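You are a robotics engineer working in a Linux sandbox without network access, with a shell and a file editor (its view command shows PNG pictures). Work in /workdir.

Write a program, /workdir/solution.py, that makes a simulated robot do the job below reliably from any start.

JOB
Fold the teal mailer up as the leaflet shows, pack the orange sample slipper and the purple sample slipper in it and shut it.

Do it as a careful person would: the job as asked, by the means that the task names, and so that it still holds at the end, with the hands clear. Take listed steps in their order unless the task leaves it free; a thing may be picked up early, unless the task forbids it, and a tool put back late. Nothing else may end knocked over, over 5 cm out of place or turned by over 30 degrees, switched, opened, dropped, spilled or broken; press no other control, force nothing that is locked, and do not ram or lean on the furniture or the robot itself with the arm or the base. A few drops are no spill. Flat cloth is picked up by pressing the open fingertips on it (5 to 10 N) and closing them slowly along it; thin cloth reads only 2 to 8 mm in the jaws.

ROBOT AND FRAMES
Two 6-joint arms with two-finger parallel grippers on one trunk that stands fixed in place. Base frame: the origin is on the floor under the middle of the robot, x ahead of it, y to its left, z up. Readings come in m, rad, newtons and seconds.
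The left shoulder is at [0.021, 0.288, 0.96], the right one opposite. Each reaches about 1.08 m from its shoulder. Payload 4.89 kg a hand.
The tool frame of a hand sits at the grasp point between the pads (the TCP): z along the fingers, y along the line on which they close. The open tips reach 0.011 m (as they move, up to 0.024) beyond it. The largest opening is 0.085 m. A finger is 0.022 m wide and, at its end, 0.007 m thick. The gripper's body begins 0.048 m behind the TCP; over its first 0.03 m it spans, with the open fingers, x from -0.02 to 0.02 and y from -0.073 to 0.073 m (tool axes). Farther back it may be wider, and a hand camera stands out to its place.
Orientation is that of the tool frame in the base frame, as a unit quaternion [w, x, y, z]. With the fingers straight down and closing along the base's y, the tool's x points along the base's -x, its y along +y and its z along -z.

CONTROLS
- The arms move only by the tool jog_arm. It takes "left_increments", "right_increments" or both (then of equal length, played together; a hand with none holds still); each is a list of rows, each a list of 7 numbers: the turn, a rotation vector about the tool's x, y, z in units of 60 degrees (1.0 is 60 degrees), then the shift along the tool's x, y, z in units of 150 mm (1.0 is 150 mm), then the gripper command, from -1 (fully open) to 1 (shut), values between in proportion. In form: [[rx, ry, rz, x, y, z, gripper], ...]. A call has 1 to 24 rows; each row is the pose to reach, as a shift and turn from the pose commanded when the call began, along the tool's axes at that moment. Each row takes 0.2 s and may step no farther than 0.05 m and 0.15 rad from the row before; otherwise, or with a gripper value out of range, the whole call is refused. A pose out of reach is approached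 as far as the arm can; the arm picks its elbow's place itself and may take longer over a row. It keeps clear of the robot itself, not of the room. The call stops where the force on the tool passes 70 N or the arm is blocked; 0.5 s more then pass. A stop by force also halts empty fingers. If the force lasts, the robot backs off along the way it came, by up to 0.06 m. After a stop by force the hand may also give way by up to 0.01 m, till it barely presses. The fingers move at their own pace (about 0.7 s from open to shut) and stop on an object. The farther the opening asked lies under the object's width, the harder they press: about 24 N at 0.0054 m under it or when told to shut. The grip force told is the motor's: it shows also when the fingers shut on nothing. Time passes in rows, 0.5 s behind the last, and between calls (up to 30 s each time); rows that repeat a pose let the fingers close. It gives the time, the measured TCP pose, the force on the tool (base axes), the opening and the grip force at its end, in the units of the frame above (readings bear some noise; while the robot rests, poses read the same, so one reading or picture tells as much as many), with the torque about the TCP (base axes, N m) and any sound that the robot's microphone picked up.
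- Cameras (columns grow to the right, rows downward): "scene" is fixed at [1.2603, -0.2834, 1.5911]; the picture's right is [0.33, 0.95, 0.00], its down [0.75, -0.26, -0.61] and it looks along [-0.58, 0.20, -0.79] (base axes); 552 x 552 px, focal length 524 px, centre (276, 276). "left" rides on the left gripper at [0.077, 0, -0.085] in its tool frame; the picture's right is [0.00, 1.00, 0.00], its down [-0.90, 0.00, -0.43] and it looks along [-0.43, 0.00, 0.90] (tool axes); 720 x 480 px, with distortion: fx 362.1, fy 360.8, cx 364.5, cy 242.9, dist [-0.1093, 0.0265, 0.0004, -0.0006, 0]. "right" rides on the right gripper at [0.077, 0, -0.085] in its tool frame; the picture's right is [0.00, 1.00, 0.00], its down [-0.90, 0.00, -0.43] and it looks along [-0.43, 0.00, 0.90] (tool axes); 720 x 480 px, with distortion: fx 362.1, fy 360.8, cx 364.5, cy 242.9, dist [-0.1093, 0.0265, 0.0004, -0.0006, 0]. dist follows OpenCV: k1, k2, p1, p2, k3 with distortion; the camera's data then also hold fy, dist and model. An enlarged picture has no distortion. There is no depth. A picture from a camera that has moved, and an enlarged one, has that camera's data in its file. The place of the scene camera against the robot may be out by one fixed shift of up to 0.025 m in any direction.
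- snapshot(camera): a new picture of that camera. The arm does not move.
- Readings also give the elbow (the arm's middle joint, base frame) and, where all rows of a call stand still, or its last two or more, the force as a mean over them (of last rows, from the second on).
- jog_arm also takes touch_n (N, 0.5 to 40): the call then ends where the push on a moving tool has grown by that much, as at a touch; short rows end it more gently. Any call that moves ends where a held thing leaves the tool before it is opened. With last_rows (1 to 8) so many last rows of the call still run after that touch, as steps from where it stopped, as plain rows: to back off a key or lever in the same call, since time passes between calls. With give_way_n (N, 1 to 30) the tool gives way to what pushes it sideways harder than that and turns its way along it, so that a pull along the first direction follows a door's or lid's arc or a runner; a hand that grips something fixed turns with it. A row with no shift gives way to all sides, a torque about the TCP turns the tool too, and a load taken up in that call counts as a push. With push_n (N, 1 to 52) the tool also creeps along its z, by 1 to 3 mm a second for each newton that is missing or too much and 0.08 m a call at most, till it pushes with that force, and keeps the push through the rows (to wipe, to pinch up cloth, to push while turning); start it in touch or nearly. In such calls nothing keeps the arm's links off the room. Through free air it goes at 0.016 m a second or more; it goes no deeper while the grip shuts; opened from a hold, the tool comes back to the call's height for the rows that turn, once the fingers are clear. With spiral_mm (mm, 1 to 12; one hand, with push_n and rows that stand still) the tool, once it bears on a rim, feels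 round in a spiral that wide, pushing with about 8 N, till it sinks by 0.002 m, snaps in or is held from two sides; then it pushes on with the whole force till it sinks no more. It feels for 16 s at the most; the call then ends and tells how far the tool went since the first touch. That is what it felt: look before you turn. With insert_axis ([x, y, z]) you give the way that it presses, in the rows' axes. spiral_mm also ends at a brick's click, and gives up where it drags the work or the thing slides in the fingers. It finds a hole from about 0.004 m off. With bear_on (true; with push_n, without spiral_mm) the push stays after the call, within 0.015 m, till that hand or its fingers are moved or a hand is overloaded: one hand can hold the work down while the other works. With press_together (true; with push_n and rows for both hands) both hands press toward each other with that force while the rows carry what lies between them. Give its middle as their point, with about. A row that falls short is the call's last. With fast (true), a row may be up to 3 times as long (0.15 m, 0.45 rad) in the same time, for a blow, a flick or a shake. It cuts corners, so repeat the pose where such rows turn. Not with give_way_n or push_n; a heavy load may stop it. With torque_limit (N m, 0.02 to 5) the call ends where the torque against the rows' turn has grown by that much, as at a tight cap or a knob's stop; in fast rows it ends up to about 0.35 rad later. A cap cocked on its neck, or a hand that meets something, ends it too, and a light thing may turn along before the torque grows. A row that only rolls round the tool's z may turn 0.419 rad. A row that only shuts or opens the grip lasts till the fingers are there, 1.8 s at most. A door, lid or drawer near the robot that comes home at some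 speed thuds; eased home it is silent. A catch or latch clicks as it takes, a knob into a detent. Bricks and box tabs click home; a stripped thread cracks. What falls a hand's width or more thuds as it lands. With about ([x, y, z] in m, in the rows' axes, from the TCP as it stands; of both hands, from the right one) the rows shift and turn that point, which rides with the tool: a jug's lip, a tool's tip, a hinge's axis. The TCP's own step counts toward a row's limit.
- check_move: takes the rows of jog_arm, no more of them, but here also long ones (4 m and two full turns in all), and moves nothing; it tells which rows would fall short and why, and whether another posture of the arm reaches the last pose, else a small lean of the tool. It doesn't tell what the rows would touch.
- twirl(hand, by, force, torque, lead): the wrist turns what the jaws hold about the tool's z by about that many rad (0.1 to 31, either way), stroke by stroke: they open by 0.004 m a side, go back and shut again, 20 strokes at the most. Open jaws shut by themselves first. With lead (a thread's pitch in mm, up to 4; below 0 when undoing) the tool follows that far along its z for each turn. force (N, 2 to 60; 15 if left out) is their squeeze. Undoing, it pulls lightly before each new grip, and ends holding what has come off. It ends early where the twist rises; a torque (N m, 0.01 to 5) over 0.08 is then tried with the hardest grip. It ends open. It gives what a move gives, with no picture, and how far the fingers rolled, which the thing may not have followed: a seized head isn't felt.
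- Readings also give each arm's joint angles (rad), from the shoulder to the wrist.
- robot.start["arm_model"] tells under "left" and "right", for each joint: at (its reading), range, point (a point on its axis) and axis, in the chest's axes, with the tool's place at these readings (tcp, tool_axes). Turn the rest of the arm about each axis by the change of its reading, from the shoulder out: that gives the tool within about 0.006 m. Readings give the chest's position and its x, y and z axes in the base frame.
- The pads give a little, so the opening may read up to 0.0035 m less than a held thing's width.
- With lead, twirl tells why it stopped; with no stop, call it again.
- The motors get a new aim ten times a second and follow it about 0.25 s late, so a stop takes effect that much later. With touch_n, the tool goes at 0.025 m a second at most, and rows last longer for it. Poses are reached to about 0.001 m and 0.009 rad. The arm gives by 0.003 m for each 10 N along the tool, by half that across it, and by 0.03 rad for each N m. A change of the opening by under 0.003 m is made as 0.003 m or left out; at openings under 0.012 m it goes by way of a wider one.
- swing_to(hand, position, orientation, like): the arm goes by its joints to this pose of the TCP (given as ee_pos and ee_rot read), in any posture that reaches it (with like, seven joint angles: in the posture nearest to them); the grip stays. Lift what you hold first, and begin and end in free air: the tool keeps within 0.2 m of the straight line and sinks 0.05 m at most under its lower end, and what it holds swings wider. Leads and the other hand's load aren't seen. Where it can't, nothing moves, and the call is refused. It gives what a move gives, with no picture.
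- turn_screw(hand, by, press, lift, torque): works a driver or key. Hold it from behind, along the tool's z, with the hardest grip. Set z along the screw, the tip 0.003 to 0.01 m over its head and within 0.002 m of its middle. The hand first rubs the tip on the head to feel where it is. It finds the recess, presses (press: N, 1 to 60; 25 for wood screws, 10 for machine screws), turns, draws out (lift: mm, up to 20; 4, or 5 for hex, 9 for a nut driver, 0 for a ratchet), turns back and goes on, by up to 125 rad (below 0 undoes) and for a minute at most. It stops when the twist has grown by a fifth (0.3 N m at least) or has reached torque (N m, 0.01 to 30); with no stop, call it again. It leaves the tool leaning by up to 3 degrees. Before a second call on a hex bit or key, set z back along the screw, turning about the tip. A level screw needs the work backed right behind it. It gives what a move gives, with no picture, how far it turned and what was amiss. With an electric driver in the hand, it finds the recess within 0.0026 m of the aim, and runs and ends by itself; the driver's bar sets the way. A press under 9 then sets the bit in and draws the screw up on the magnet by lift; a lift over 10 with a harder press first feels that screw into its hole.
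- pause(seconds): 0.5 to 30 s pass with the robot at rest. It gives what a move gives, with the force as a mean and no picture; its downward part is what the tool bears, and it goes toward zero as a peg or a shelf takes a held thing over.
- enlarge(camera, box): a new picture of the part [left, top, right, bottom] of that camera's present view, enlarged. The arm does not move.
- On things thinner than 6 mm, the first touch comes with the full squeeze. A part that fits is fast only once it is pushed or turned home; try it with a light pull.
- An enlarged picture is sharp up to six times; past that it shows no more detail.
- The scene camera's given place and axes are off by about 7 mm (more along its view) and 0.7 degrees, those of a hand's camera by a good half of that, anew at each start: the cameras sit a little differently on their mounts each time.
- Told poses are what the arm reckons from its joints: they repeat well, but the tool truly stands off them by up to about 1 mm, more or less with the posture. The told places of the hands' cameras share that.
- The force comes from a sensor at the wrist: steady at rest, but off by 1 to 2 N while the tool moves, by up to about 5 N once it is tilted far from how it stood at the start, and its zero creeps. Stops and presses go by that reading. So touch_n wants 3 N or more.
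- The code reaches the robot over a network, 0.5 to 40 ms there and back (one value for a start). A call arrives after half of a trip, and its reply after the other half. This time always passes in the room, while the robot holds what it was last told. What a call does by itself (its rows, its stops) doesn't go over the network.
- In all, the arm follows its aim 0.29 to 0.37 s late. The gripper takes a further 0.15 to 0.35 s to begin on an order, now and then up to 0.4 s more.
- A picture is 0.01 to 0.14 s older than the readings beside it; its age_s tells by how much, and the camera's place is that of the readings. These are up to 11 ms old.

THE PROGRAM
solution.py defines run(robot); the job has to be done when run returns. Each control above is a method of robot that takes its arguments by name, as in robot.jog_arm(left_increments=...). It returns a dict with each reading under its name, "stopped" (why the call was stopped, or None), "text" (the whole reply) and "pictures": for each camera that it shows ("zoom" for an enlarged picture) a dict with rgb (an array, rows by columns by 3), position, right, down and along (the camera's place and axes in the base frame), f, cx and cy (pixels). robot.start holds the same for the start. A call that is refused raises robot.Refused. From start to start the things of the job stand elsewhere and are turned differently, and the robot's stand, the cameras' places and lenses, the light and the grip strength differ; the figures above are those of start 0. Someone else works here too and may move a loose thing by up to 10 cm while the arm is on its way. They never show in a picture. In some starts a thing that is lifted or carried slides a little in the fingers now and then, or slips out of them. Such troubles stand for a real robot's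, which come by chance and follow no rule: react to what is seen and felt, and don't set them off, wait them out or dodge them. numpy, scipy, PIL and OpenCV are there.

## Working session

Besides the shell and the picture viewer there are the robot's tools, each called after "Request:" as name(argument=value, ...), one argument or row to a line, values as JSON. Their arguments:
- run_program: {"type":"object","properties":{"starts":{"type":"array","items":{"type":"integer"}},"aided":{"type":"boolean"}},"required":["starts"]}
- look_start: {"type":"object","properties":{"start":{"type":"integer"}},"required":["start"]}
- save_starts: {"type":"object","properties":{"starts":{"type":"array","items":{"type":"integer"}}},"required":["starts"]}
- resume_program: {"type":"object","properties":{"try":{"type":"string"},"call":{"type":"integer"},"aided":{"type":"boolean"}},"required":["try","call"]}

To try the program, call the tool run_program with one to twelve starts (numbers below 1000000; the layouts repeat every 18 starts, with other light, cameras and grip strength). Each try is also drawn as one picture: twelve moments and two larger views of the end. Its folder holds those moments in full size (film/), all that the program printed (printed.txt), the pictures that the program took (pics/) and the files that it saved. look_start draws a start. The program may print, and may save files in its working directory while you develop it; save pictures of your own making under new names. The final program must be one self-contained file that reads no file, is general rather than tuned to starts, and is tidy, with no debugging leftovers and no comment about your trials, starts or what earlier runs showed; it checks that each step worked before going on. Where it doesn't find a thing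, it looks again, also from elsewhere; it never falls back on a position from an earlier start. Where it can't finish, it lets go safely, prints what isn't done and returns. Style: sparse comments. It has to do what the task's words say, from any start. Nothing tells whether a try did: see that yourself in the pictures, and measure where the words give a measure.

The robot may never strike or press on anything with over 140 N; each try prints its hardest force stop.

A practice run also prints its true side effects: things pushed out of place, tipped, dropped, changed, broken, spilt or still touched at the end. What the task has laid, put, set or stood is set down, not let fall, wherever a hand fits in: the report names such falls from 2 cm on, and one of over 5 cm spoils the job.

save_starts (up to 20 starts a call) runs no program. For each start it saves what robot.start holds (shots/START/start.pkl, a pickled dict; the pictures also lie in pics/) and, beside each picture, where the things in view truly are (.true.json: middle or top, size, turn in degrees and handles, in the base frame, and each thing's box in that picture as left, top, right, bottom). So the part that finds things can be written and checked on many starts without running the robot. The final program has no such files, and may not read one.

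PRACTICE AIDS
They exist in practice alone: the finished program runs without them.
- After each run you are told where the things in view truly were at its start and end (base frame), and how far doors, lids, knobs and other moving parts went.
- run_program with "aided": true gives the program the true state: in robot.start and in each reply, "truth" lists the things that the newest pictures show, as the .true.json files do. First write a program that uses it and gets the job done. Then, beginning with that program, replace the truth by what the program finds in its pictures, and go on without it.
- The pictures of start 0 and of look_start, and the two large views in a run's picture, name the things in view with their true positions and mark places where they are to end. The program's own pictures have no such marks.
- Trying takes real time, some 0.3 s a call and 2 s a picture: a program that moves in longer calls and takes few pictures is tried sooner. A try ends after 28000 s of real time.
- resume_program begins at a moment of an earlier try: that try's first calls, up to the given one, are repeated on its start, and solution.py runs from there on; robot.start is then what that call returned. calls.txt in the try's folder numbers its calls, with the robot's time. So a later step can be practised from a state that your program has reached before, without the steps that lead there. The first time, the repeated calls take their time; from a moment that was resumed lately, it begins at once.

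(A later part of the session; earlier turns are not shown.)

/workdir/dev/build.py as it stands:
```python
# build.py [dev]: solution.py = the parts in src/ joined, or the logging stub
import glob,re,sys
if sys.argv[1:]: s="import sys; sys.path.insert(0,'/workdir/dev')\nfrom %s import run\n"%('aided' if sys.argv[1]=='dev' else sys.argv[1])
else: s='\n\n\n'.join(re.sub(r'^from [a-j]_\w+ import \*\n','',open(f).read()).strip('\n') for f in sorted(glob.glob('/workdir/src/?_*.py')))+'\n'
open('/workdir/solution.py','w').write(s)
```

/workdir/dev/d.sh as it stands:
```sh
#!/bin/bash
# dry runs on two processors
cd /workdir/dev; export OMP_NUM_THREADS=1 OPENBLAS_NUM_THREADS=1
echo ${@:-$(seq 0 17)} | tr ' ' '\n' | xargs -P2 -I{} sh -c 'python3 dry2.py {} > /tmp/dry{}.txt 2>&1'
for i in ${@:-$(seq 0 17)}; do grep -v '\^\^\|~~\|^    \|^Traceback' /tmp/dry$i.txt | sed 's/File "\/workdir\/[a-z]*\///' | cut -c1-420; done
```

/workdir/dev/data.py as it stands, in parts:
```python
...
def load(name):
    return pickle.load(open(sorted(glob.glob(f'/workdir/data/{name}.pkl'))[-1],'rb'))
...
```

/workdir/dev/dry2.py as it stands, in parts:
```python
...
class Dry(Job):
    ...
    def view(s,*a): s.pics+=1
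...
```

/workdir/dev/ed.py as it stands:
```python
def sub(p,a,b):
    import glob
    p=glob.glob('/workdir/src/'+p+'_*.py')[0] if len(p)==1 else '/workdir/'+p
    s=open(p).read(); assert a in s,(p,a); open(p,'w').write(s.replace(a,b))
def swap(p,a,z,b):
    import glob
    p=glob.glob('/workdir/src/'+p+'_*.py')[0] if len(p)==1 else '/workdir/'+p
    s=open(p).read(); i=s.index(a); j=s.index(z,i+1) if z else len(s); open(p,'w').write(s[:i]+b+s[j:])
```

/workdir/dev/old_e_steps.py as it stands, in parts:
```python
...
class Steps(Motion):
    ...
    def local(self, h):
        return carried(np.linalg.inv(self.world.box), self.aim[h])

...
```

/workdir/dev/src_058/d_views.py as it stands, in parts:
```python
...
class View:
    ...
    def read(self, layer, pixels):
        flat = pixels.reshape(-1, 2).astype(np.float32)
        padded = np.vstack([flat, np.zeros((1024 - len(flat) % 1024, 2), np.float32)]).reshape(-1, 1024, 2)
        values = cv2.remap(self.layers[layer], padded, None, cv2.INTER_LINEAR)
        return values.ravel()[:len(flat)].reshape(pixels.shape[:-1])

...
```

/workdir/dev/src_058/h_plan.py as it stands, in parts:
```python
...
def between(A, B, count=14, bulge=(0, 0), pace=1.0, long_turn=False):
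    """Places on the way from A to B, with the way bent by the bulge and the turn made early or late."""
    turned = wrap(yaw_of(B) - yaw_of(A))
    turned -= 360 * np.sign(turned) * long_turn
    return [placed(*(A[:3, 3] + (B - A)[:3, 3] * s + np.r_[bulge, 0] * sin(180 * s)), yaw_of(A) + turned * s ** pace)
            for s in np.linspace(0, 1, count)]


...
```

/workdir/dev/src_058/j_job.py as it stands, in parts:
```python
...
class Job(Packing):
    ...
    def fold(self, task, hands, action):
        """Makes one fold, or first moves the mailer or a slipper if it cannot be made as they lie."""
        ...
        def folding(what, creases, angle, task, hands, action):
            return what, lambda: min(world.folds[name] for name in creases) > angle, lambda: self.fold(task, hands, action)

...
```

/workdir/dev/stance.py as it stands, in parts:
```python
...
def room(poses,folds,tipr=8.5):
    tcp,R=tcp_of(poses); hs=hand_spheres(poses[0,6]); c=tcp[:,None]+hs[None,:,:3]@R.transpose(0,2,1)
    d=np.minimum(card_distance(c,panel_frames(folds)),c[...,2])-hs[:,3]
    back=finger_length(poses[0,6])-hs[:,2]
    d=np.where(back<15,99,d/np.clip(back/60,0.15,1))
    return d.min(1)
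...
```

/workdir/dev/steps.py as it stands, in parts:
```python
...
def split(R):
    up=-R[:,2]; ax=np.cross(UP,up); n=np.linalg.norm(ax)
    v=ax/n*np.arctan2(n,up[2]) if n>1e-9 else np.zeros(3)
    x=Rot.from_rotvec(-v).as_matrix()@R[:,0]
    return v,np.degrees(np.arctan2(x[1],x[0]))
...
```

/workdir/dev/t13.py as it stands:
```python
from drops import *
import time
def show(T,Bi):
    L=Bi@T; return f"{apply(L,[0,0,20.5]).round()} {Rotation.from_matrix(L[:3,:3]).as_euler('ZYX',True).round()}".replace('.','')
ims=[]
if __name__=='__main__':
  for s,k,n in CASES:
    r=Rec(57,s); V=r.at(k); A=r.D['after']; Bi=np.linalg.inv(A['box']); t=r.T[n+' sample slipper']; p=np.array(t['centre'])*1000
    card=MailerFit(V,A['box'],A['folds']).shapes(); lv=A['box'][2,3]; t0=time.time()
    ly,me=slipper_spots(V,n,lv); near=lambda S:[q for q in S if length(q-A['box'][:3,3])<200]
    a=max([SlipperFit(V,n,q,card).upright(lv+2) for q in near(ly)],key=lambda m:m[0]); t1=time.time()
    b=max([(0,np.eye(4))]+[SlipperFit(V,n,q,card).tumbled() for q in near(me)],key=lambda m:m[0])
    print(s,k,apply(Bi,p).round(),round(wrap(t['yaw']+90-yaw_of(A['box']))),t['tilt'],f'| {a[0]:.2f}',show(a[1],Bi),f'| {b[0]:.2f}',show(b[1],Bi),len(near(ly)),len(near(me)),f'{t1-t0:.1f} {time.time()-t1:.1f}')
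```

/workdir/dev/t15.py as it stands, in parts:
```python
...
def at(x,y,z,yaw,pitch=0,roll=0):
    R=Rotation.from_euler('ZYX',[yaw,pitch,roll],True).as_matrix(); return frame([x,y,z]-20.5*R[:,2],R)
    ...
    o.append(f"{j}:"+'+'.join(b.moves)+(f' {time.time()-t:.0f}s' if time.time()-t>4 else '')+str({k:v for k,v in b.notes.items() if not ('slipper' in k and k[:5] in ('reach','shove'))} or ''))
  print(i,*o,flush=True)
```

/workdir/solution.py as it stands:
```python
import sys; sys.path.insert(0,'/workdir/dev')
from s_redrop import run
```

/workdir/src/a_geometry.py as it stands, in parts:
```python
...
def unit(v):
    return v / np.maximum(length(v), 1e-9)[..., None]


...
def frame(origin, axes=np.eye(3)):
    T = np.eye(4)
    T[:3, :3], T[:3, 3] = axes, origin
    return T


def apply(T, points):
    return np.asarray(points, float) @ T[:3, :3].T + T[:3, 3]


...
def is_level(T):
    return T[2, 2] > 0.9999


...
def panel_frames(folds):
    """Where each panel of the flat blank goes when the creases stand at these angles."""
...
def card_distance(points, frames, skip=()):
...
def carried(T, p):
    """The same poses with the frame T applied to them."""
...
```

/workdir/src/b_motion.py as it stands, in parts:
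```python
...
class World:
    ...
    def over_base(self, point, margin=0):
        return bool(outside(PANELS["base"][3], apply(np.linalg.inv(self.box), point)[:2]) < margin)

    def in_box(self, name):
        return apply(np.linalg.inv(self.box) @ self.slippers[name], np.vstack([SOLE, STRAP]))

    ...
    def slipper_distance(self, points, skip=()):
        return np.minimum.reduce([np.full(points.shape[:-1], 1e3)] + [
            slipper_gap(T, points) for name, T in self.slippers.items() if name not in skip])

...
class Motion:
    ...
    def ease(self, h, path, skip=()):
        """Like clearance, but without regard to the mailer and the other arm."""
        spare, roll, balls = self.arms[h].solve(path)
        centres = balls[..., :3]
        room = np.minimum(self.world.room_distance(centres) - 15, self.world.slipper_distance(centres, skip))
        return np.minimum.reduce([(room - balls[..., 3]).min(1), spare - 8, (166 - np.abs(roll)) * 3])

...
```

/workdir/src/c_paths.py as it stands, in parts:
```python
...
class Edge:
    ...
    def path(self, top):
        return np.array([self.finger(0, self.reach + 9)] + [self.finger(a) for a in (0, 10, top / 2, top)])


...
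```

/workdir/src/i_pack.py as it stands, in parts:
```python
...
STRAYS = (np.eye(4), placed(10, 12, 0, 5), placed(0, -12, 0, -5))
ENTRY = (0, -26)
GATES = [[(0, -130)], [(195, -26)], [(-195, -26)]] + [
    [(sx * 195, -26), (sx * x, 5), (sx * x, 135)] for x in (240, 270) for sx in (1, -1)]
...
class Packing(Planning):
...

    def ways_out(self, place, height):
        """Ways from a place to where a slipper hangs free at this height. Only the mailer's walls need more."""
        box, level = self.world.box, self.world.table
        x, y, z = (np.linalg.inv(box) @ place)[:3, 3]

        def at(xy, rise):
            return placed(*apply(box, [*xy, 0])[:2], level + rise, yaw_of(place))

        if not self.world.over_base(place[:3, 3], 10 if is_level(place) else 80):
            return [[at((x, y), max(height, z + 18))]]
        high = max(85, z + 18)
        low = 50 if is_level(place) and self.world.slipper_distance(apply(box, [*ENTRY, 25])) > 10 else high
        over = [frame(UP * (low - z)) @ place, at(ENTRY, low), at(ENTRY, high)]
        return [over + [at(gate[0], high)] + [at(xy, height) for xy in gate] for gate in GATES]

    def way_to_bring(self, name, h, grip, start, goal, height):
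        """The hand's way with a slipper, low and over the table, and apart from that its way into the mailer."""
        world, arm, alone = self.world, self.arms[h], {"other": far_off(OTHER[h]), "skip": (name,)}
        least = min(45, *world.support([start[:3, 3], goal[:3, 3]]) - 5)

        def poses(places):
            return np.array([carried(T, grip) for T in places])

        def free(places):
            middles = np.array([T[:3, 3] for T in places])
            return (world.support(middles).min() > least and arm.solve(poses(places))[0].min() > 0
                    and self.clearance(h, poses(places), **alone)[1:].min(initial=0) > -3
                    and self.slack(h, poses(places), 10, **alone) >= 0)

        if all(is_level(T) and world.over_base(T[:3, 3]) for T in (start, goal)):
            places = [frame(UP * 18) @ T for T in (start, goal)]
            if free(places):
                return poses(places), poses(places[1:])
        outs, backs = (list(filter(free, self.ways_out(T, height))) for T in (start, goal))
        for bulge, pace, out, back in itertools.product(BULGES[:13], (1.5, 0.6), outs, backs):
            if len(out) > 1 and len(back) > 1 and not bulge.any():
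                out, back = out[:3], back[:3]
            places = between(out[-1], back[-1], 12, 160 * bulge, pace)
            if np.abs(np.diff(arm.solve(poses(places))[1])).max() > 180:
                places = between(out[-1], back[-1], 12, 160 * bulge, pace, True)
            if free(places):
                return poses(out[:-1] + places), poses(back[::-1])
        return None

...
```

```bash
cd /workdir && cat src/d_views.py src/e_fit.py
```

```text
from c_paths import *


class Camera:
    """What has been learnt about one camera: its colour cast and how it truly sits on its mount."""

    def __init__(self, picture, shift, tilt):
        logs = np.log(cv2.blur(picture["rgb"].astype(np.float32), (3, 3)) + 8)
        chroma = np.diff(logs, axis=2)
        self.cast = np.median(chroma[(logs[..., 1] >= np.median(logs)) & (length(chroma) < 0.3)], 0)
        self.seat, self.spread = np.zeros(6), np.repeat([shift, np.radians(tilt)], 3)


class View:
    """One picture, split into layers that tell how teal, orange, purple and light each pixel is."""

    def __init__(self, picture, camera, mount, robot_balls):
        self.camera, self.mount, self.seat, self.seated = camera, mount, None, None
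        self.told = frame(np.array(picture["position"]) * 1000,
                          np.c_[picture["right"], picture["down"], picture["along"]])
        self.focal = np.array([picture["f"], picture.get("fy", picture["f"])])
        self.centre = np.array([picture["cx"], picture["cy"]]) - 0.5
        self.dist = np.array(picture.get("dist", np.zeros(5)), float)
        rgb = cv2.GaussianBlur(picture["rgb"].astype(np.float32), (0, 0), 0.6) + 8
        logs = np.log(rgb)
        green, blue = np.moveaxis(np.diff(logs, axis=2) - camera.cast, 2, 0)
        self.layers = {"teal": np.clip((green - (np.abs(blue) - 0.1).clip(0)) / 0.6, 0, 1),
                       "orange": np.clip(np.minimum((rgb[..., 0] > 250) - green, -blue) / 0.35, 0, 1),
                       "purple": np.clip(np.minimum(-green / 0.12, (blue + 0.3 * green) / 0.28), 0, 1),
                       "tint": rgb[..., 1] - rgb[..., 0] * np.exp(camera.cast[0]),
                       "light": logs.mean(2), "clear": self.unblocked(logs.shape[:2], robot_balls)}

    @property
    def pose(self):
        if self.seat is not self.camera.seat:
            self.seat = self.camera.seat
            fix = frame(self.seat[:3], Rotation.from_rotvec(self.seat[3:]).as_matrix())
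            self.seated = self.mount @ fix @ np.linalg.inv(self.mount) @ self.told
        return self.seated

    def rays(self, pixels):
        plain = ((pixels - self.centre) / self.focal).reshape(-1, 1, 2)
        xy = cv2.undistortPoints(plain, np.eye(3), self.dist)[:, 0]
        return unit(np.c_[xy, np.ones(len(xy))]) @ self.pose[:3, :3].T

    def unblocked(self, shape, balls):
        pixels = np.stack(np.meshgrid(np.arange(1.5, shape[1], 4), np.arange(1.5, shape[0], 4)), -1)
        towards, radii = balls[:, :3] - self.pose[:3, 3], balls[:, 3] * 1.1 + 2
        ahead = length(towards) > radii + 15
        limit = np.sqrt(length(towards[ahead]) ** 2 - radii[ahead] ** 2)
        free = (self.rays(pixels) @ towards[ahead].T < limit).all(1).reshape(pixels.shape[:2])
        return cv2.resize(free.astype(np.float32), shape[::-1])

    def without(self, shapes):
        """The same view with these flat, convex shapes left out."""
        view = copy.copy(self)
        view.layers = {**self.layers, "clear": self.layers["clear"].copy()}
        for corners in shapes:
            pixels = self.project(np.linspace(corners, np.roll(corners, 1, 0), 12).reshape(-1, 3))
            pixels = pixels[np.abs(pixels).max(1) < 5000].astype(np.int32)
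            if len(pixels) > 2:
                cv2.fillConvexPoly(view.layers["clear"], cv2.convexHull(pixels), 0)
        return view

    def project(self, points):
        T = self.pose
        p = (points - T[:3, 3]) @ T[:3, :3]
        x, y = np.moveaxis(p[..., :2] / np.maximum(p[..., 2:], 1e-3), -1, 0).clip(-30, 30)
        k1, k2, p1, p2, k3 = self.dist
        r = np.minimum(x * x + y * y, 2.5)
        gain = 1 + r * (k1 + r * (k2 + r * k3)) + 2 * (p1 * y + p2 * x)
        return self.centre + self.focal * np.stack([x * gain + p2 * r, y * gain + p1 * r], -1)

    def read(self, layer, pixels):
        flat = pixels.reshape(-1, 2).astype(np.float32)
        padded = np.vstack([flat, np.zeros((1024 - len(flat) % 1024, 2), np.float32)]).reshape(-1, 1024, 2)
        values = cv2.remap(self.layers[layer], padded, None, cv2.INTER_LINEAR)
        return values.ravel()[:len(flat)].reshape(pixels.shape[:-1])

    def sees(self, pixels):
        return self.read("clear", pixels) > 0.99

    def sample(self, layer, points):
        pixels = self.project(points)
        return self.read(layer, pixels), self.sees(pixels)


def search(views, marks, level, yaws, step=7.0):
    """The upright pose in which these marks (x, y, z, weight) best meet the teal in the pictures, and how well."""
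    plane = grid(np.arange(0, 1500, step), np.arange(-1100, 1100, step), [level])[:, :, 0]
    maps, best = {}, (-np.inf, None)
    for z in np.unique(marks[:, 2]):
        teal, seen = np.array([view.sample("teal", plane + UP * z) for view in views]).transpose(1, 0, 2, 3)
        maps[z] = ((teal * seen).sum(0) / seen.sum(0).clip(1)).astype(np.float32)
    half = int(length(marks[:, :2]).max() / step) + 1
    for yaw in yaws:
        cells, score = np.round(marks[:, :2] @ turn(UP, yaw)[:2, :2].T / step).astype(int) + half, 0
        for z, layer in maps.items():
            kernel = np.zeros((2 * half + 1, 2 * half + 1), np.float32)
            np.add.at(kernel, tuple(cells[marks[:, 2] == z].T), marks[marks[:, 2] == z, 3])
            score = score + cv2.filter2D(layer, -1, kernel, borderType=cv2.BORDER_CONSTANT)
        if score.max() > best[0]:
            best = score.max(), placed(*plane.reshape(-1, 3)[score.argmax()], yaw)
    return best[1], best[0] / marks[:, 3].clip(0).sum()


def find_blank(views, level):
    points = grid(np.arange(-270, 271, 6.0), np.arange(-170, 360, 6.0), [CARD]).reshape(-1, 3)
    distance = card_distance(points, panel_frames({}))
    return search(views, np.c_[points, np.where(distance < 2, 1, -1)][distance < 35], level, range(0, 360, 4))


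def find_leaflet(views, box):
    """The leaflet is known by its three rows of three teal drawings."""
    rims = [outline[:, None] + 25 * grid((-1, 1), (-1, 1)).reshape(4, 2) for *_, outline in PANELS.values()]
    card = [apply(box, np.c_[rim.reshape(-1, 2), np.zeros(rim.size // 2)]) for rim in rims]
    views, level, marks = [view.without(card) for view in views], box[2, 3], []
    for up, weights in ((55, (0.7, 1, 1)), (138, (0.4, 0.4, 0.4)), (222, (1, 0.4, 0.4))):
        for middle, weight in zip((-134, 0, 134), weights):
            marks += [(middle + x, up + t, weight) for x in (-36, -18, 0, 18, 36) for t in (-14, 14)]
            marks += [(middle + x, up + t, -weight) for x, t in ((-66, -14), (66, -14), (-66, 14), (66, 14),
                                                                 (-20, -47), (20, -47))]
    x, up, weight = np.array(marks).T
    return search(views, np.c_[x, up * cos(LEAFLET_SLOPE), up * sin(LEAFLET_SLOPE), weight], level, range(-90, 60, 3))


def leaflet_face(leaflet):
    return apply(leaflet, [(x, t * cos(LEAFLET_SLOPE), t * sin(LEAFLET_SLOPE))
                           for x, t in ((-215, 5), (215, 5), (215, 300), (-215, 300))])


def find_table(views, leaflet):
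    """The table's near right corner, with x along its long edge: two lines at which the brightness steps."""
    def contrast(T, along, across):
        points, total, count = apply(T, grid(across, along, [0])[:, :, 0][..., [1, 0, 2]]), 0, 0
        for view in views:
            pixels = view.project(points)
            light = view.read("light", pixels)
            plain = view.sees(pixels) & (view.read("teal", pixels) < 0.3) & (view.read("orange", pixels) < 0.6)
            both = plain[2:] & plain[:-2]
            total, count = total + (np.abs(light[2:] - light[:-2]).clip(0, 0.3) * both).sum(1), count + both.sum(1)
        return total / (count + 25)

    best, across = (-1,), np.arange(-680, -400, 4.0)
    for yaw in np.arange(-15, 15.1, 0.75):
        score = contrast(leaflet @ placed(0, 0, 0, yaw), np.arange(-330, 450, 10.0), across)
        best = max(best, (score.max(), yaw, across[1:-1][score.argmax()]))
    edge, across = leaflet @ placed(0, 0, 0, best[1]) @ placed(0, best[2], 0, 0), np.arange(-620, -230, 4.0)
    score = contrast(edge @ placed(0, 0, 0, -90), np.arange(-700, -10, 10.0), across)
    peaks = np.flatnonzero((score >= 0.7 * score.max()) & (score >= np.roll(score, 1)) & (score >= np.roll(score, -1)))
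    return edge @ placed(across[1:-1][peaks[-1]], 0, 0, 0)
from d_views import *


EDGE_WORTH, UPRIGHT_WORTH = 15, 150


def lineage(name):
    return [name] + lineage(PANELS[name][0]) if name else []


def rim_points(spacing=7):
    """Points along the panels' edges: their panel, place and outward direction, and whether the card is cut there."""
    rows = []
    for i, (*_, outline) in enumerate(PANELS.values()):
        for a, b in zip(outline, np.roll(outline, -1, 0)):
            n, (dx, dy) = round(length(b - a) / spacing), unit(b - a)
            rows += [[i, *(a + (b - a) * (k + 0.5) / n), CARD / 2, dy, -dx, 0] for k in range(n)]
    rows = np.array(rows)
    x, y = np.abs(rows[:, 1:3].T)
    rows = rows[~((x < 13) & (rows[:, 2] < -130) | (x > 234) & (np.abs(y - 36) < 15))]
    cut = np.min([outside(outline, rows[:, 1:3] + rows[:, 4:6] / 2) for *_, outline in PANELS.values()], 0) > 0
    return rows[:, 0].astype(int), rows[:, 1:4], rows[:, 4:7], cut


class Silhouettes:
    """Scores how well a set of convex shapes covers one colour in the pictures, in square millimetres."""

    def __init__(self, views, gains, place, grain):
        self.sheets = []
        for view, gain in zip(views, gains):
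            pixel = length(place - view.pose[:3, 3]) / view.focal[0]
            scale = min(pixel / grain, 1)
            small = cv2.resize(gain * view.layers["clear"], None, fx=scale, fy=scale, interpolation=cv2.INTER_AREA)
            self.sheets.append((view, scale, small * np.float32(pixel / scale) ** 2))

    def score(self, shapes):
        total, ends = 0, np.cumsum([len(shape) for shape in shapes])[:-1]
        for view, scale, gain in self.sheets:
            pixels = (view.project(np.vstack(shapes)) + 0.5) * scale - 0.5
            low, high = np.clip([pixels.min(0), pixels.max(0) + 2], 0, gain.shape[::-1]).astype(int)
            part = gain[low[1]:high[1], low[0]:high[0]]
            if part.size:
                mask = np.zeros(part.shape, np.uint8)
                for corners in np.split(((pixels - low) * 16).clip(-1e5, 1e5).astype(np.int32), ends):
                    cv2.fillConvexPoly(mask, cv2.convexHull(corners), 1, shift=4)
                total += float((part * mask).sum())
        return total


def climb(score, T, steps, lever, level=True):
    """Shifts and turns a frame for as long as its score grows."""
    best, ways = score(T), np.diag([1, 1, 1 / lever, 1, 1 / lever, 2 / lever])[:3 if level else 6]
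    for step in steps:
        moves = [frame([x - 16 * pitch, y + 16 * roll, z], Rotation.from_rotvec([roll, pitch, yaw]).as_matrix())
                 for x, y, yaw, z, pitch, roll in np.vstack([ways, -ways]) * step]
        for _ in range(8):
            value, onwards = max(((score(T @ move), T @ move) for move in moves), key=lambda found: found[0])
            if value <= best:
                break
            best, T = value, onwards
    return T


class MailerFit:
    """Matches the mailer's place and folds to the pictures: roughly by its outline, then finely by its edges."""

    NAMES = list(PANELS)
    PANEL, PLACE, OUT, CUT = rim_points()
    CARRIES = np.array([[crease in lineage(name) for name in PANELS] for crease in PANELS])

    def __init__(self, views, box, folds):
        self.views, self.box, self.folds = views, box.copy(), dict(folds)
        self.seen = self.matched = np.zeros(len(PANELS))

    def frames(self):
        return self.box @ np.array(list(panel_frames(self.folds).values()))

    def shapes(self):
        return [apply(T, np.c_[outline, np.full(len(outline), CARD / 2)])
                for T, (*_, outline) in zip(self.frames(), PANELS.values())]

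    def edges(self, view, frames, chosen):
        """The rim points that show in a view: as a step from teal to the background, or as a brown line on teal."""
        eye, panel, cut = view.pose[:3, 3], self.PANEL[chosen], self.CUT[chosen]
        R = frames[panel, :3, :3]
        points = np.einsum("nij,nj->ni", R, self.PLACE[chosen]) + frames[panel, :3, 3]
        out, ray = np.einsum("nij,nj->ni", R, self.OUT[chosen]), unit(points - eye)
        facing, end_on = -(R[..., 2] * ray).sum(1), -(out * ray).sum(1)
        across = unit(out * facing[:, None] - R[..., 2] * end_on[:, None]) * np.sign(facing)[:, None]
        rays, depth = unit(points + across * np.array([-2, 4.5])[:, None, None] - eye), np.full((2, len(points)), np.inf)
        for i, (T, (*_, outline)) in enumerate(zip(frames, PANELS.values())):
            origin, d = (eye - T[:3, 3]) @ T[:3, :3], rays @ T[:3, :3]
            t = (CARD / 2 - origin[2]) / (d[..., 2] + 1e-9)
            hit = (outside(outline, origin[:2] + t[..., None] * d[..., :2]) < 1) & (t > 0) & (panel != i)
            depth[hit] = np.minimum(depth[hit], t[hit])
        step = np.isinf(depth[1]) & (np.abs(facing) > 0.12)
        line = np.isfinite(depth[1]) & cut & (end_on > 0.45) & (np.isfinite(depth[0]) | (np.abs(facing) > 0.12))
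        k = (step | line) & (depth.min(0) > length(points - eye) + np.where(line, 4, -8))
        lip = np.where(cut, (R[..., 2] * across).sum(1) * np.sign(facing), 1) * step * CARD / 2
        return panel[k], (points + across * lip[:, None])[k], across[k], step[k]

    def measure(self, view, frames, reach, chosen=slice(None)):
        """Looks across each edge for where it truly is. Gives panel, point, direction, offset and strength."""
        panel, points, across, step = self.edges(view, frames, chosen)
        s = np.arange(-round(reach / 0.7) - 8, round(reach / 0.7) + 9) * 0.7
        pixels = view.project(points[:, None] + across[:, None] * s[:, None])
        teal, tint, i = view.read("teal", pixels), view.read("tint", pixels), np.arange(8, len(s) - 8)
        response = np.where(step[:, None], teal[:, i - 4] - np.maximum(teal[:, i + 3], teal[:, i + 8]),
                            1.5 * (np.minimum(teal[:, i - 6], teal[:, i + 6]) - teal[:, i]))
        response *= view.sees(pixels[:, i])
        sharp = np.where(step[:, None], tint[:, i - 1] - tint[:, i + 1], teal[:, i - 3] + teal[:, i + 3] - 2 * teal[:, i])
        sharp /= np.abs(sharp).max(1, keepdims=True, initial=1e-6)
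        rows, best = np.arange(len(points)), (response.clip(0, 0.7) + 0.2 * sharp - 0.15 * np.abs(s[i]) / reach).argmax(1)
        low, middle, high = (sharp[rows, (best + n).clip(0, len(i) - 1)] for n in (-1, 0, 1))
        offset = s[i][best] + 0.35 * ((high - low) / np.maximum(2 * middle - low - high, 1e-3)).clip(-1.5, 1.5)
        k = view.sees(pixels[:, len(s) // 2 + np.array([-6, 8])]).all(1)
        return panel[k], points[k], across[k], offset[k], response[rows, best][k]

    def refine(self, reaches=(14, 8, 5, 3, 3), slack=6.0, level=1e-3, cameras=()):
        """Least squares for the place, the folds and, if given, the cameras' seats."""
        creases = [(np.r_[PANELS[name][1], CARD / 2], heading(PANELS[name][2] - 90)) for name in self.NAMES[1:]]
        expected = np.array([self.folds[name] for name in self.NAMES[1:]])
        spread = np.r_[100, 100, level, 0.5, np.where(np.isin(self.NAMES[1:], self.loose()), np.radians(slack), 1e-5),
                       *(c.spread for c in cameras)]
        for reach in reaches:
            frames, found = self.frames(), []
            pivots = np.array([apply(T, point) for T, (point, _) in zip(frames[1:], creases)])
            axes = np.array([T[:3, :3] @ axis for T, (_, axis) in zip(frames[1:], creases)])
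            for view in self.views:
                panel, points, across, offset, strength = self.measure(view, frames, reach)
                folding = (np.cross(points[:, None] - pivots, across[:, None]) * axes).sum(2) * self.CARRIES[1:, panel].T
                seat = -np.c_[across @ view.mount[:3, :3], np.cross(points - view.mount[:3, 3], across) @ view.mount[:3, :3]]
                found.append(np.c_[panel, strength, offset, across, np.cross(points - self.box[:3, 3], across)[:, 2],
                                   folding, *(seat * (c is view.camera) for c in cameras)])
            found = np.vstack(found)
            (panel, strength, offset), J = found.T[:3], found[:, 3:]
            folds = np.array([self.folds[name] for name in self.NAMES[1:]])
            strayed, x = np.r_[0, 0, 0, 0, np.radians(folds - expected), *(c.seat for c in cameras)], np.zeros(len(spread))
            for _ in range(6):
                weight = (strength > 0.35) / (1 + ((offset - J @ x) / (0.3 * reach)) ** 2) ** 2 / max(reach / 3, 1) ** 2
                x = np.linalg.solve((J.T * weight) @ J + np.diag(spread ** -2), (J.T * weight) @ offset - strayed / spread ** 2)
            self.box = placed(*self.box[:3, 3] + x[:3], yaw_of(self.box) + np.degrees(x[3]))
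            self.folds.update(zip(self.NAMES[1:], folds + np.degrees(x[4:4 + len(creases)])))
            for camera, change in zip(cameras, x[4 + len(creases):].reshape(-1, 6)):
                camera.seat = camera.seat + change
        self.seen = np.bincount(panel.astype(int), minlength=len(PANELS))
        self.matched = np.bincount(panel.astype(int), (strength > 0.35) & (np.abs(offset - J @ x) < 2), len(PANELS))
        return self

    @property
    def support(self):
        return self.matched.sum() / (self.seen.sum() + 5)

    @property
    def sound(self):
        loose = np.isin(self.NAMES, self.loose())
        return self.support > 0.75 and (self.matched >= 0.5 * self.seen - 2)[loose].all()

    def loose(self):
        """The creases that are not locked away inside a finished side."""
        locked = [f"{h} {part}" for h in HANDS if min(self.folds[h + " wall"], self.folds[h + " inner"]) > 80
                  for part in ("front ear", "back ear", "strip", "inner")]
        return [name for name in self.NAMES[1:] if name not in locked]

    def scan(self, name, outlines):
        """Tries one crease at all its angles."""
        chosen, last = self.CARRIES[self.NAMES.index(name)][self.PANEL], self.folds[name]

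        def score(angle):
            self.folds[name] = angle
            frames = self.frames()
            hits = np.concatenate([self.measure(view, frames, 4, chosen)[4] > 0.35 for view in self.views])
            return outlines.score(self.shapes()) + EDGE_WORTH * (2 * hits - 1).sum() - abs(angle - last)

        self.folds[name] = max([last, *range(-75 if "ear" in name else 0, 101, 5)], key=score)

    def recover(self, outlines):
        """Finds a mailer that has been moved or is not folded as expected. Gives the match's worth."""
        def score(box):
            return outlines.score([apply(box @ inverse, shape) for shape in shapes])

        for shifts, steps in ((np.arange(-120, 121, 40), (24, 12, 6, 3)), ([0], (6, 3))):
            shapes, inverse = self.shapes(), np.linalg.inv(self.box)
            starts = [self.box @ frame(shift) for shift in grid(shifts, shifts, [0]).reshape(-1, 3)]
            kept, before = self.box, self.refine((4, 3)).support
            self.box = climb(score, max(starts, key=score), steps, 150)
            if self.refine().support < before:
                self.box = kept
            if self.sound:
                break
            for name in self.loose():
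                self.scan(name, outlines)
            if self.refine().sound:
                break
        return outlines.score(self.shapes()) + EDGE_WORTH * (2 * self.matched - self.seen).sum()


def track_mailer(views, guesses):
    """The best match that starts from one of these places and folds; the first is the likeliest."""
    fit = MailerFit(views, *guesses[0]).refine()
    if fit.sound:
        return fit
    gains = [(view.layers["teal"] - 0.5) * (view.layers["orange"] + view.layers["purple"] < 0.5) for view in views]
    outlines, best = Silhouettes(views, gains, fit.box[:3, 3], 2), (-np.inf, None)
    for _, folds in guesses:
        for box in [box for i, (box, _) in enumerate(guesses) if not i or np.abs(box - guesses[0][0]).max() > 0.2]:
            fit = MailerFit(views, box, folds)
            best = max(best, (fit.recover(outlines), fit), key=lambda found: found[0])
    return best[1]


def slipper_spots(views, name, level):
    """Where the patches of a slipper's colour lie if they are on the table, and where the rays to two of them meet."""
    rays, lying, meeting = [], [], []
    for view in views:
        mask, eye = view.layers[name] * view.layers["clear"] > 0.6, view.pose[:3, 3]
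        _, _, sizes, middles = cv2.connectedComponentsWithStats(mask.astype(np.uint8))
        for size, ray in zip(sizes[1:, 4], view.rays(middles)[1:]):
            far = (level + 18 - eye[2]) / min(ray[2], -0.1)
            if 900 < size * (far / view.focal[0]) ** 2 < 25000:
                rays.append((eye, ray))
                lying.append(eye + far * ray)
    for (a, u), (b, v) in itertools.combinations(rays, 2):
        s, t = np.linalg.lstsq(np.c_[u, -v], b - a, rcond=None)[0]
        if u @ v < 0.95 and min(s, t) > 100 and length(a + s * u - b - t * v) < 35:
            meeting.append((a + s * u + b + t * v) / 2)
    return [[p for i, p in enumerate(spots) if all(length(p - q) > 25 for q in spots[:i])] for spots in (lying, meeting)]


class SlipperFit:
    """Matches a slipper's outline to the patches of its colour near a spot. Card and the other slipper may hide it."""

    def __init__(self, views, name, spot, world):
        self.spot, self.level = spot, world.table + CARD * world.over_base(spot)
        card = MailerFit(views, world.box, world.folds).shapes()
        normals = [np.cross(p[1] - p[0], p[-1] - p[0]) for p in card]
        colour, open_ = [view.layers[name] for view in views], []
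        for view, own in zip(views, colour):
            screens = [p for p, n in zip(card, normals) if (view.pose[:3, 3] - p[0]) @ n * ((spot - p[0]) @ n) < 0]
            screened = cv2.dilate(1 - view.without(screens).layers["clear"], None)
            other = sum(view.layers[slipper] for slipper in SLIPPERS) - own
            open_.append(np.maximum(own, 1 - np.maximum(screened, 0.6 * other)))
        self.colour, self.area, self.gain = (Silhouettes(views, gains, spot, 1) for gains in (
            colour, open_, [c - o / 2 for c, o in zip(colour, open_)]))

    def shapes(self, T, margin=0):
        middle = np.array([0, 0, 14])
        return [apply(T, shape + (shape - middle) * margin / np.r_[SLIPPER_HALF, 27]) for shape in (SOLE, STRAP)]

    def score(self, T):
        shapes = self.shapes(T)
        sunk = max(self.level - np.vstack(shapes)[:, 2].min(), 0)
        return self.gain.score(shapes) - 100 * sunk + UPRIGHT_WORTH * T[2, 2]

    def shown(self, T):
        return self.area.score(self.shapes(T)) > 4000

    def match(self, T):
        """The share by which outline and colour overlap, and the pose."""
        inside, around = (self.colour.score(self.shapes(T, margin)) for margin in (0, 18))
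        return self.shown(T) * inside / (self.area.score(self.shapes(T)) + around - inside + 800), T

    def settle(self, T):
        """The best match close to this pose, whichever way the toe points."""
        found = [climb(self.score, T @ placed(0, 0, 0, yaw), (4, 2, 1), 50, is_level(T)) for yaw in (0, 180)]
        return self.match(max(found, key=self.score))

    def upright(self):
        T = max((placed(*self.spot[:2], self.level, yaw) for yaw in range(0, 360, 20)), key=self.score)
        overlap, T = self.match(climb(self.score, T, (16, 8), 50))
        return self.settle(T) if overlap > 0.35 else (overlap, T)

    def tumbled(self):
        angles = grid(np.arange(0, 360, 30), np.arange(-60, 61, 30), np.arange(0, 360, 90)).reshape(-1, 3)
        poses = [frame(self.spot - 18 * R[:, 2], R) for R in Rotation.from_euler("ZYX", angles, True).as_matrix()]
        for count, steps in ((40, (10,)), (20, (6, 3)), (5, (3, 1.5, 1))):
            poses = [climb(self.score, T, steps, 50, False) for T in sorted(poses, key=self.score)[-count:]]
        return self.match(max(poses, key=self.score))
```

```bash
cd /workdir/dev && sed -i 's/^  print(i,\*o,flush=True)/    print(o[-1],end=" ",flush=True)\n  print()/' t15.py && (timeout 280 python3 t15.py 9 > /tmp/a.txt & FROM=6 timeout 280 python3 t15.py 9 > /tmp/b.txt; wait; cat /tmp/a.txt; echo; cat /tmp/b.txt)
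```

```text
0:SHl-20,0+l31,8,0^22 1: 2: 3:l31,8,35^21 4: 5:SHl-20,-15+l31,8,-15^21 6:X 133s 7:l31,0,10^85+l31,8,25^85 6s 8:l31,0,-20^85 9:l31,8,-25^98 
6:X 131s 7:l31,0,10^85+l31,8,25^85 6s 8:l31,0,-20^85 9:l31,8,-25^98 10:X 140s 
```

```bash
cd /workdir && cat > dev/a.py <<'EOF'
from ed import *
swap('i',"        high = max(85, z + 18)","        return [over +",'''        high = max(85, z + 18)
        if is_level(place) and self.world.slipper_distance(apply(box, [0, -26, 25])) > 10:
            over = [at((x, y), 50), at((0, -26), 50), at((0, -26), high)]
        else:
            over = [frame(UP * (high - z)) @ place, at((x, -26), high)]
''')
sub('i',"ENTRY = (0, -26)\n","")
swap('i',"            if len(out) > 1 and len(back) > 1","            places = between(out","")
sub('i',"""        return [over + [at(gate[0], high)] + [at(xy, height) for xy in gate] for gate in GATES]""","""        return [over] if stay else [over + [at(gate[0], high)] + [at(xy, height) for xy in gate] for gate in GATES]""")
sub('i',"def ways_out(self, place, height):","def ways_out(self, place, height, stay):")
sub('i',"""Ways from a place to where a slipper hangs free at this height. Only the mailer's walls need more.""","""Ways from a place to where a slipper hangs free: at this height, or over the mailer if it is to stay there.""")
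sub('i',"        if not self.world.over_base(place[:3, 3], 10 if is_level(place) else 80):","        if not self.world.at_mailer(place):")
swap('i',"        if all(is_level(T) and world.over_base","            places = [frame(UP * 18)","""        stay = world.at_mailer(start) and world.at_mailer(goal)
        if stay and is_level(start):
""")
sub('i',"self.ways_out(T, height))","self.ways_out(T, height, stay))")
sub('b',"    def in_box(self",'''    def at_mailer(self, T):
        """Whether a slipper in this place lies in the mailer or leans on it."""
        return self.over_base(T[:3, 3], 10 if is_level(T) else 80)

    def in_box(self''')
EOF
cd dev && python3 a.py && (timeout 280 python3 t15.py 9 > /tmp/a.txt & timeout 280 python3 t15.py 0 > /tmp/b.txt; wait; cat /tmp/a.txt; cat /tmp/b.txt); cat t14.sh; sed -n 1,40p t14.py
```

```text
0:SHl-20,0+l31,8,0^22 1: 2: 3:l31,8,35^21 4: 5:SHl-20,-15+l31,8,-15^21 6:r-20,-20,0^99+l31,8,25^85 12s 7:l31,0,10^85+l31,8,25^85 5s 8:l31,0,-20^85 9:l31,8,-25^98 10:r31,8,-25^85 11:l31,8,-25^98 12: 13:X 16s 14:l31,8,-25^85 15:l-20,0,-8^85 
0:SHl-20,0+l31,8,0^22 1: 2: 3:l31,8,35^21 4: 5:SHl-20,-15+l31,8,-15^21 6:r-20,-48,0^97+l31,8,-25^85 6s 7:l31,0,0^85+l31,8,-20^85 8:r31,0,-20^85 9:l31,8,-25^98 10:r31,8,35^85 11:l31,8,-25^98 12: 13:X 17s 14:l31,8,-25^85 15:l-20,0,-8^85 
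cd /workdir/dev; export OMP_NUM_THREADS=1 OPENBLAS_NUM_THREADS=1; (python3 t14.py 56:41 56:42 56:39 56:35 56:36 56:25 56:33 56:52 54:19 54:26 54:27 > /tmp/a.txt 2>&1 &  python3 t14.py 57:22 57:43 57:37 57:44 57:46 57:32 57:31 54:28 54:29 54:30 54:23 > /tmp/b.txt 2>&1; wait); cat /tmp/a.txt /tmp/b.txt | sed -E 's/ +/ /g; s/\. / /g; s/\.\]/]/g; s/ True//g'
# t14.py RUN:START...: find_slipper on all recorded looks and takes
from drops import *
from t13 import show
import time,e_fit
LAST=[]
_m=SlipperFit.match
def match(s,T): o=_m(s,T); LAST.append(o); return o
SlipperFit.match=match
for a in sys.argv[1:]:
    r=Rec(*a.split(':')[:2]); O=[]; out=[]; t0=time.time(); rest={}; tum=0; E=[]
    for k in range(r.count):
        D=r.get(k)
        if D['kind'] not in('look','take') or D['after']['folds']['lid']>45: continue
        if D['kind']=='look' and D['after']['folds']['right inner']<80 and k%3: continue
        V=r.at(k); W=r.world; A=D['after']; V=V[:3] if D['kind']=='take' else V[-3:]
        if not V: continue
        W.move_box(A['box']); W.folds=A['folds']; Bi=np.linalg.inv(W.box)
        for n in SLIPPERS:
            t=r.T.get(n+' sample slipper')
            if not t: continue
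            p=np.array(t['centre'])*1000
            if D['kind']=='take' and (n not in W.slippers or min(length(r.measured(h)[:3]-p) for h in HANDS)>95): continue
            if n in W.slippers and W.slippers[n][2,3]>W.table+10: del W.slippers[n]
            LAST.clear(); T=r.find_slipper(n,V)
            if T is None: out.append(f'{k}{n[0]} NONE'); continue
            o=max([m[0] for m in LAST if m[1] is T]+[0]); O.append(o); tum+=any(not is_level(m[1]) for m in LAST)
            e=length(apply(T,[0,0,21])-p); dy=wrap(t['yaw']+90-yaw_of(T)); E.append(e)
            W.slippers[n]=T
            if W.packed(n): rest[n]=f"{n[0]} true {apply(Bi,p)[:2].round()} seen {(Bi@T)[:2,3].round()} {W.clear_of_lid(n)}"
            if e>6 or abs(dy)>6 or not is_level(T) or o<0.7: out.append(f"{D['kind'][0]}{k}{n[0]} o{o:.2f} e{e:.0f} y{dy:.0f}"+('' if is_level(T) else f" tilt {np.degrees(np.arccos(T[2,2])):.0f}/{t['tilt']}"))
    print(a,len(O),np.percentile(O,[10,50,90])*100,f'err {np.median(E):.1f} tumbled {tum} {time.time()-t0:.0f}s',*rest.values(),'|','; '.join(out),flush=True)
```

```bash
cd /workdir; grep -h "^LOOK\|^look" runs/06[45]*/log.txt | tail -2 | cut -c1-300; python3 - <<'EOF'
import glob,pickle,sys
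sys.path.insert(0,'/workdir/dev'); sys.path.insert(0,'/workdir/src')
o=[]
for d in sorted(glob.glob('/workdir/data/0[56]*')):
    ks=[int(f.split('/')[-1][:-4]) for f in glob.glob(d+'/[0-9]*.pkl')]
    if not ks: continue
    F=pickle.load(open(f'{d}/{max(ks)}.pkl','rb'))['after']['folds']
    if F['lid']>60: o.append(f"{F['lid']:.1f}/{F['back']:.1f}/{F['tuck']:.0f}")
print(*o)
EOF
timeout 560 bash dev/t14.sh | cut -d'|' -f2 | cut -c1-170
```

```text
90.0/93.3/90 87.5/93.3/90 90.0/92.3/90 88.5/92.5/90 89.5/92.0/90 90.7/91.5/90 89.8/91.2/90 90.0/92.7/90 90.0/92.3/90 90.0/92.1/90 90.3/91.1/90 90.0/92.0/90 91.4/93.0/90 90.0/92.1/90 90.0/92.4/90 89.1/92.6/90 88.6/92.5/90 85.8/90.3/91 89.5/91.6/90 100.0/91.4/80 90.0/92.7/90 88.6/92.5/90 93.4/92.7/90
 l6o o0.00 e8 y-3
 
 
 
 
 l6o o0.00 e7 y-1
 
 
 l18p o0.00 e1 y1
 l15p o0.00 e2 y-2; l21p o0.00 e3 y-2; l23p o0.67 e4 y-1; l25p o0.67 e2 y-3; l27p o0.67 e2 y-4; l30p o0.65 e2 y-4
 
 l15p o0.84 e6 y-1; l21p o0.84 e6 y-1; l31p o0.84 e20 y175 tilt 16/152; l32p o0.84 e19 y174 tilt 16/152; l34p o0.85 e22 y177 tilt 14/155; l36p o0.85 e22 y179 tilt 14/159
 l6o o0.00 e3 y-1; l28o o0.71 e1 y1 tilt 57/58; t29o o0.84 e1 y6 tilt 57/58; l30o o0.87 e2 y4 tilt 38/39; t31o o0.86 e2 y5 tilt 37/39; l32o o0.82 e1 y4 tilt 36/39; t33o o
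 l15p o0.74 e7 y1; l18p o0.74 e7 y-2; l31o o0.85 e2 y-2 tilt 30/30; t32o o0.86 e3 y-1 tilt 29/30; l33o o0.85 e2 y-1 tilt 29/30; t34o o0.85 e2 y0 tilt 32/30
 l15p o0.00 e3 y-3; l21p o0.70 e3 y-6; t35p o0.92 e5 y-3 tilt 4/0
 l15p o0.00 e4 y-2; l21p o0.00 e4 y-4; l24o o0.84 e4 y-92 tilt 90/90; l24p o0.00 e4 y-4; l25o o0.84 e4 y-92 tilt 91/90; l25p o0.00 e4 y-4; l27o o0.84 e4 y-92 tilt 90/90; 
 l28p o0.85 e6 y-1; l29p o0.84 e11 y-1; l31p o0.83 e8 y2; l33p o0.84 e8 y0
 l6o o0.00 e7 y-4; l29o o0.82 e22 y-94 tilt 40/90; t30o o0.69 e20 y-97; l31o o0.82 e23 y-93 tilt 40/90; t32o o0.69 e20 y-98; l33o o0.82 e22 y-94 tilt 40/90; t34o o0.67 e2
 l15p o0.00 e2 y-0; l26p o0.67 e2 y-4
 
 
 l6o o0.00 e8 y-4
```

```bash
cd /workdir && python3 dev/build.py && wc -l solution.py && awk 'length>120{n++; if(length>m)m=length} END{print n,m}' solution.py; awk 'length>120{print FILENAME":"FNR": "$0}' src/*.py | cut -c5-; python3 -m pyflakes solution.py 2>&1 | head; python3 - <<'EOF'
import re,ast
s=open('/workdir/solution.py').read()
names=[n.name for n in ast.walk(ast.parse(s)) if isinstance(n,(ast.FunctionDef,ast.ClassDef))]+re.findall(r'\b[A-Z][A-Z_]{2,}\b',s)
print([n for n in set(names) if len(re.findall(r'\b'+n+r'\b',s))<2])
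EOF
```

```text
2120 solution.py
17 128
b_motion.py:75:             nearest[near] = np.minimum(nearest[near], card_distance(local[near], panel_frames(folds or self.folds), skip))
b_motion.py:196:         return (room - np.minimum(room[0] + 0.15 * gone - 3, room[-1] + 0.15 * (gone[-1] - gone) - 3).clip(None, margin)).min()
e_fit.py:90:         rays, depth = unit(points + across * np.array([-2, 4.5])[:, None, None] - eye), np.full((2, len(points)), np.inf)
e_fit.py:111:         sharp = np.where(step[:, None], tint[:, i - 1] - tint[:, i + 1], teal[:, i - 3] + teal[:, i + 3] - 2 * teal[:, i])
e_fit.py:113:         rows, best = np.arange(len(points)), (response.clip(0, 0.7) + 0.2 * sharp - 0.15 * np.abs(s[i]) / reach).argmax(1)
e_fit.py:131:                 folding = (np.cross(points[:, None] - pivots, across[:, None]) * axes).sum(2) * self.CARRIES[1:, panel].T
e_fit.py:132:                 seat = -np.c_[across @ view.mount[:3, :3], np.cross(points - view.mount[:3, 3], across) @ view.mount[:3, :3]]
e_fit.py:138:             strayed, x = np.r_[0, 0, 0, 0, np.radians(folds - expected), *(c.seat for c in cameras)], np.zeros(len(spread))
e_fit.py:141:                 x = np.linalg.solve((J.T * weight) @ J + np.diag(spread ** -2), (J.T * weight) @ offset - strayed / spread ** 2)
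e_fit.py:227:     return [[p for i, p in enumerate(spots) if all(length(p - q) > 25 for q in spots[:i])] for spots in (lying, meeting)]
g_steps.py:179:         states = [{"back": a, "left back ear": e, "right back ear": e} for a, e in ((90, 0), (120, 0), (140, -20), (160, -75))]
h_plan.py:71:         awkward = [length(B[:2, 3] - [520, 0]) / 25 + abs(wrap(yaw_of(B) + 90 - bearing(B[:2, 3]) / 2)) / 4 for B in places]
h_plan.py:108:         return max(fingers, key=lambda f: self.ease(f[0], [carried(B, f[1]) for B in between(self.world.box, goal, 5)]).min())
i_pack.py:39:         """Ways from a place to where a slipper hangs free: at this height, or over the mailer if it is to stay there."""
j_job.py:111:             return what, lambda: min(world.folds[name] for name in creases) > angle, lambda: self.fold(task, hands, action)
j_job.py:120:             yield folding(f"folding the {h} ears", [h + " front ear", h + " back ear"], 78, "ears", (h,), self.fold_ears)
j_job.py:123:             yield folding(f"folding the {h} side", [h + " wall", h + " strip", h + " inner"], 80, "side", (h,), self.fold_side)
python3.13: No module named pyflakes
['INTER_AREA', 'BORDER_CONSTANT', 'TCP', 'run', 'ZYX', 'INTER_LINEAR']
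```

```bash
cd /workdir && cat > dev/a.py <<'EOF'
from ed import *
sub('b',"""            nearest[near] = np.minimum(nearest[near], card_distance(local[near], panel_frames(folds or self.folds), skip))
""","""            card = card_distance(local[near], panel_frames(folds or self.folds), skip)
            nearest[near] = np.minimum(nearest[near], card)
""")
sub('b',"""        return (room - np.minimum(room[0] + 0.15 * gone - 3, room[-1] + 0.15 * (gone[-1] - gone) - 3).clip(None, margin)).min()
""","""        near_ends = np.minimum(room[0] + 0.15 * gone, room[-1] + 0.15 * (gone[-1] - gone)) - 3
        return (room - np.minimum(near_ends, margin)).min()
""")
sub('e',"""        rays, depth = unit(points + across * np.array([-2, 4.5])[:, None, None] - eye), np.full((2, len(points)), np.inf)
""","""        rays = unit(points + across * np.array([-2, 4.5])[:, None, None] - eye)
        depth = np.full((2, len(points)), np.inf)
""")
sub('e',"tint[:, i - 1] - tint[:, i + 1], teal","tint[:, i - 1] - tint[:, i + 1],\n                         teal")
sub('e',"rows, best = np.arange(len(points)), (response","rows = np.arange(len(points))\n        best = (response")
swap('e',"                folding = (np.cross","            found = np.vstack(found)","""                folding = (np.cross(points[:, None] - pivots, across[:, None]) * axes).sum(2)
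                R, mount = view.mount[:3, :3], view.mount[:3, 3]
                seat = -np.c_[across @ R, np.cross(points - mount, across) @ R]
                found.append(np.c_[panel, strength, offset, across, np.cross(points - self.box[:3, 3], across)[:, 2],
                                   folding * self.CARRIES[1:, panel].T, *(seat * (c is view.camera) for c in cameras)])
""")
sub('e',"strayed, x = np.r_[0, 0, 0, 0, np.radians(folds - expected), *(c.seat for c in cameras)], np.zeros(len(spread))","strayed = np.r_[0, 0, 0, 0, np.radians(folds - expected), *(c.seat for c in cameras)]\n            x, firmness = np.zeros(len(spread)), spread ** -2")
sub('e',"np.diag(spread ** -2), (J.T * weight) @ offset - strayed / spread ** 2)","np.diag(firmness), J.T @ (weight * offset) - strayed * firmness)")
sub('e',"for q in spots[:i])] for spots in","for q in spots[:i])]\n            for spots in")
sub('g','"right back ear": e} for a, e in','"right back ear": e}\n                  for a, e in')
sub('h',"/ 2)) / 4 for B in places]","/ 2)) / 4\n                   for B in places]")
sub('h',"""        return max(fingers, key=lambda f: self.ease(f[0], [carried(B, f[1]) for B in between(self.world.box, goal, 5)]).min())
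""","""        stops = between(self.world.box, goal, 5)
        return max(fingers, key=lambda f: self.ease(f[0], [carried(B, f[1]) for B in stops]).min())
""")
sub('i',"at this height, or over the mailer if it is to stay there.","at this height, or over the mailer if it stays there.")
sub('j',"            return what, lambda: min(world.folds[name] for name in creases) > angle, lambda: self.fold(task, hands, action)","            return (what, lambda: min(world.folds[name] for name in creases) > angle,\n                    lambda: self.fold(task, hands, action))")
sub('j',"""            yield folding(f"folding the {h} ears", [h + " front ear", h + " back ear"], 78,""","""            ears = [h + " front ear", h + " back ear"]
            yield folding(f"folding the {h} ears", ears, 78,""")
sub('j',"""            yield folding(f"folding the {h} side", [h + " wall", h + " strip", h + " inner"], 80,""","""            side = [h + " wall", h + " strip", h + " inner"]
            yield folding(f"folding the {h} side", side, 80,""")
EOF
cd dev && python3 a.py && cd .. && python3 dev/build.py && awk 'length>120' solution.py; timeout 560 bash dev/d.sh 2 9 2>&1 | cut -c1-250; sed -n '/^    def stowed/,/^FOLDS/p' solution.py
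```

```text
                x = np.linalg.solve((J.T * weight) @ J + np.diag(firmness), J.T @ (weight * offset) - strayed * firmness)
2 (733,81,28) (733,81,28) ol(31,8)>290,42^20 Cl>513,3,-90 ol(31,22)>545,19^20 pl(31,36)>808,159^20 pl(31,8)>484,-9^20 calls 302 pics 70 t 629 cpu 11 {}
9 (831,201,61) (651,81,61) ol(31,9)>340,395^20 Cl>508,53,-90 ol(31,22)>540,69^20 pl(31,41)>854,332^20 pl(31,8)>479,65^20 calls 307 pics 73 t 650 cpu 12 {}
    def stowed(self, name):
        """A slipper that lies in the way of the lid or of the other one is laid anew, as far as that can be done."""
        world = self.world
        leaves_room = abs(world.in_box(name)[:, 1].mean()) > 21 or all(map(world.packed, SLIPPERS))
        return world.packed(name) and (world.clear_of_lid(name) and leaves_room or self.retaken.count(name) >= 4)

    def pack(self, name):
        """Takes a slipper to its place in the mailer, or else to where it can be gripped anew."""
        world, start = self.world, self.world.slippers[name]
        taken = [world.in_box(other)[:, 1].mean() for other in SLIPPERS if other != name and world.packed(other)]
        slots = [SLOTS[int(taken[0] > 0)]] if taken else SLOTS if world.packed(name) or on_side(start) else SLOTS[:1]
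        goals = [world.box @ placed(-x * cos(yaw), y, CARD + 0.5, yaw) for x, y in slots for yaw in (0, 180)]
        card = apply(world.box, card_outline(world.folds))
        if world.packed(name):
            goals = [min(goals, key=lambda T: apart(T, start))]
            self.retaken.append(name)
            if not self.best_move(name, start, goals, HEIGHTS[0]) and self.shove(name):
                return None
        for heights in HEIGHTS:
            move = self.best_move(name, start, goals, heights)
            if not move:
                self.dead_ends.append(start)
                move = self.move_aside(name, np.c_[card, np.full(len(card), 45)], heights, goals)
            if move:
                return self.move_slipper(name, *move)
        raise Trouble(f"the {name} slipper cannot be reached")


FOLDS = ([(task, (h,)) for task in ("ears", "side", "wing") for h in HANDS]
```

```bash
cd /workdir && sed -i 's/firmness/prior/g' src/e_fit.py && python3 dev/build.py && awk 'length>120' solution.py; cp solution.py dev/solution_066.py; rm -rf dev/src_066; cp -r src dev/src_066
```

```text
(no output)
```

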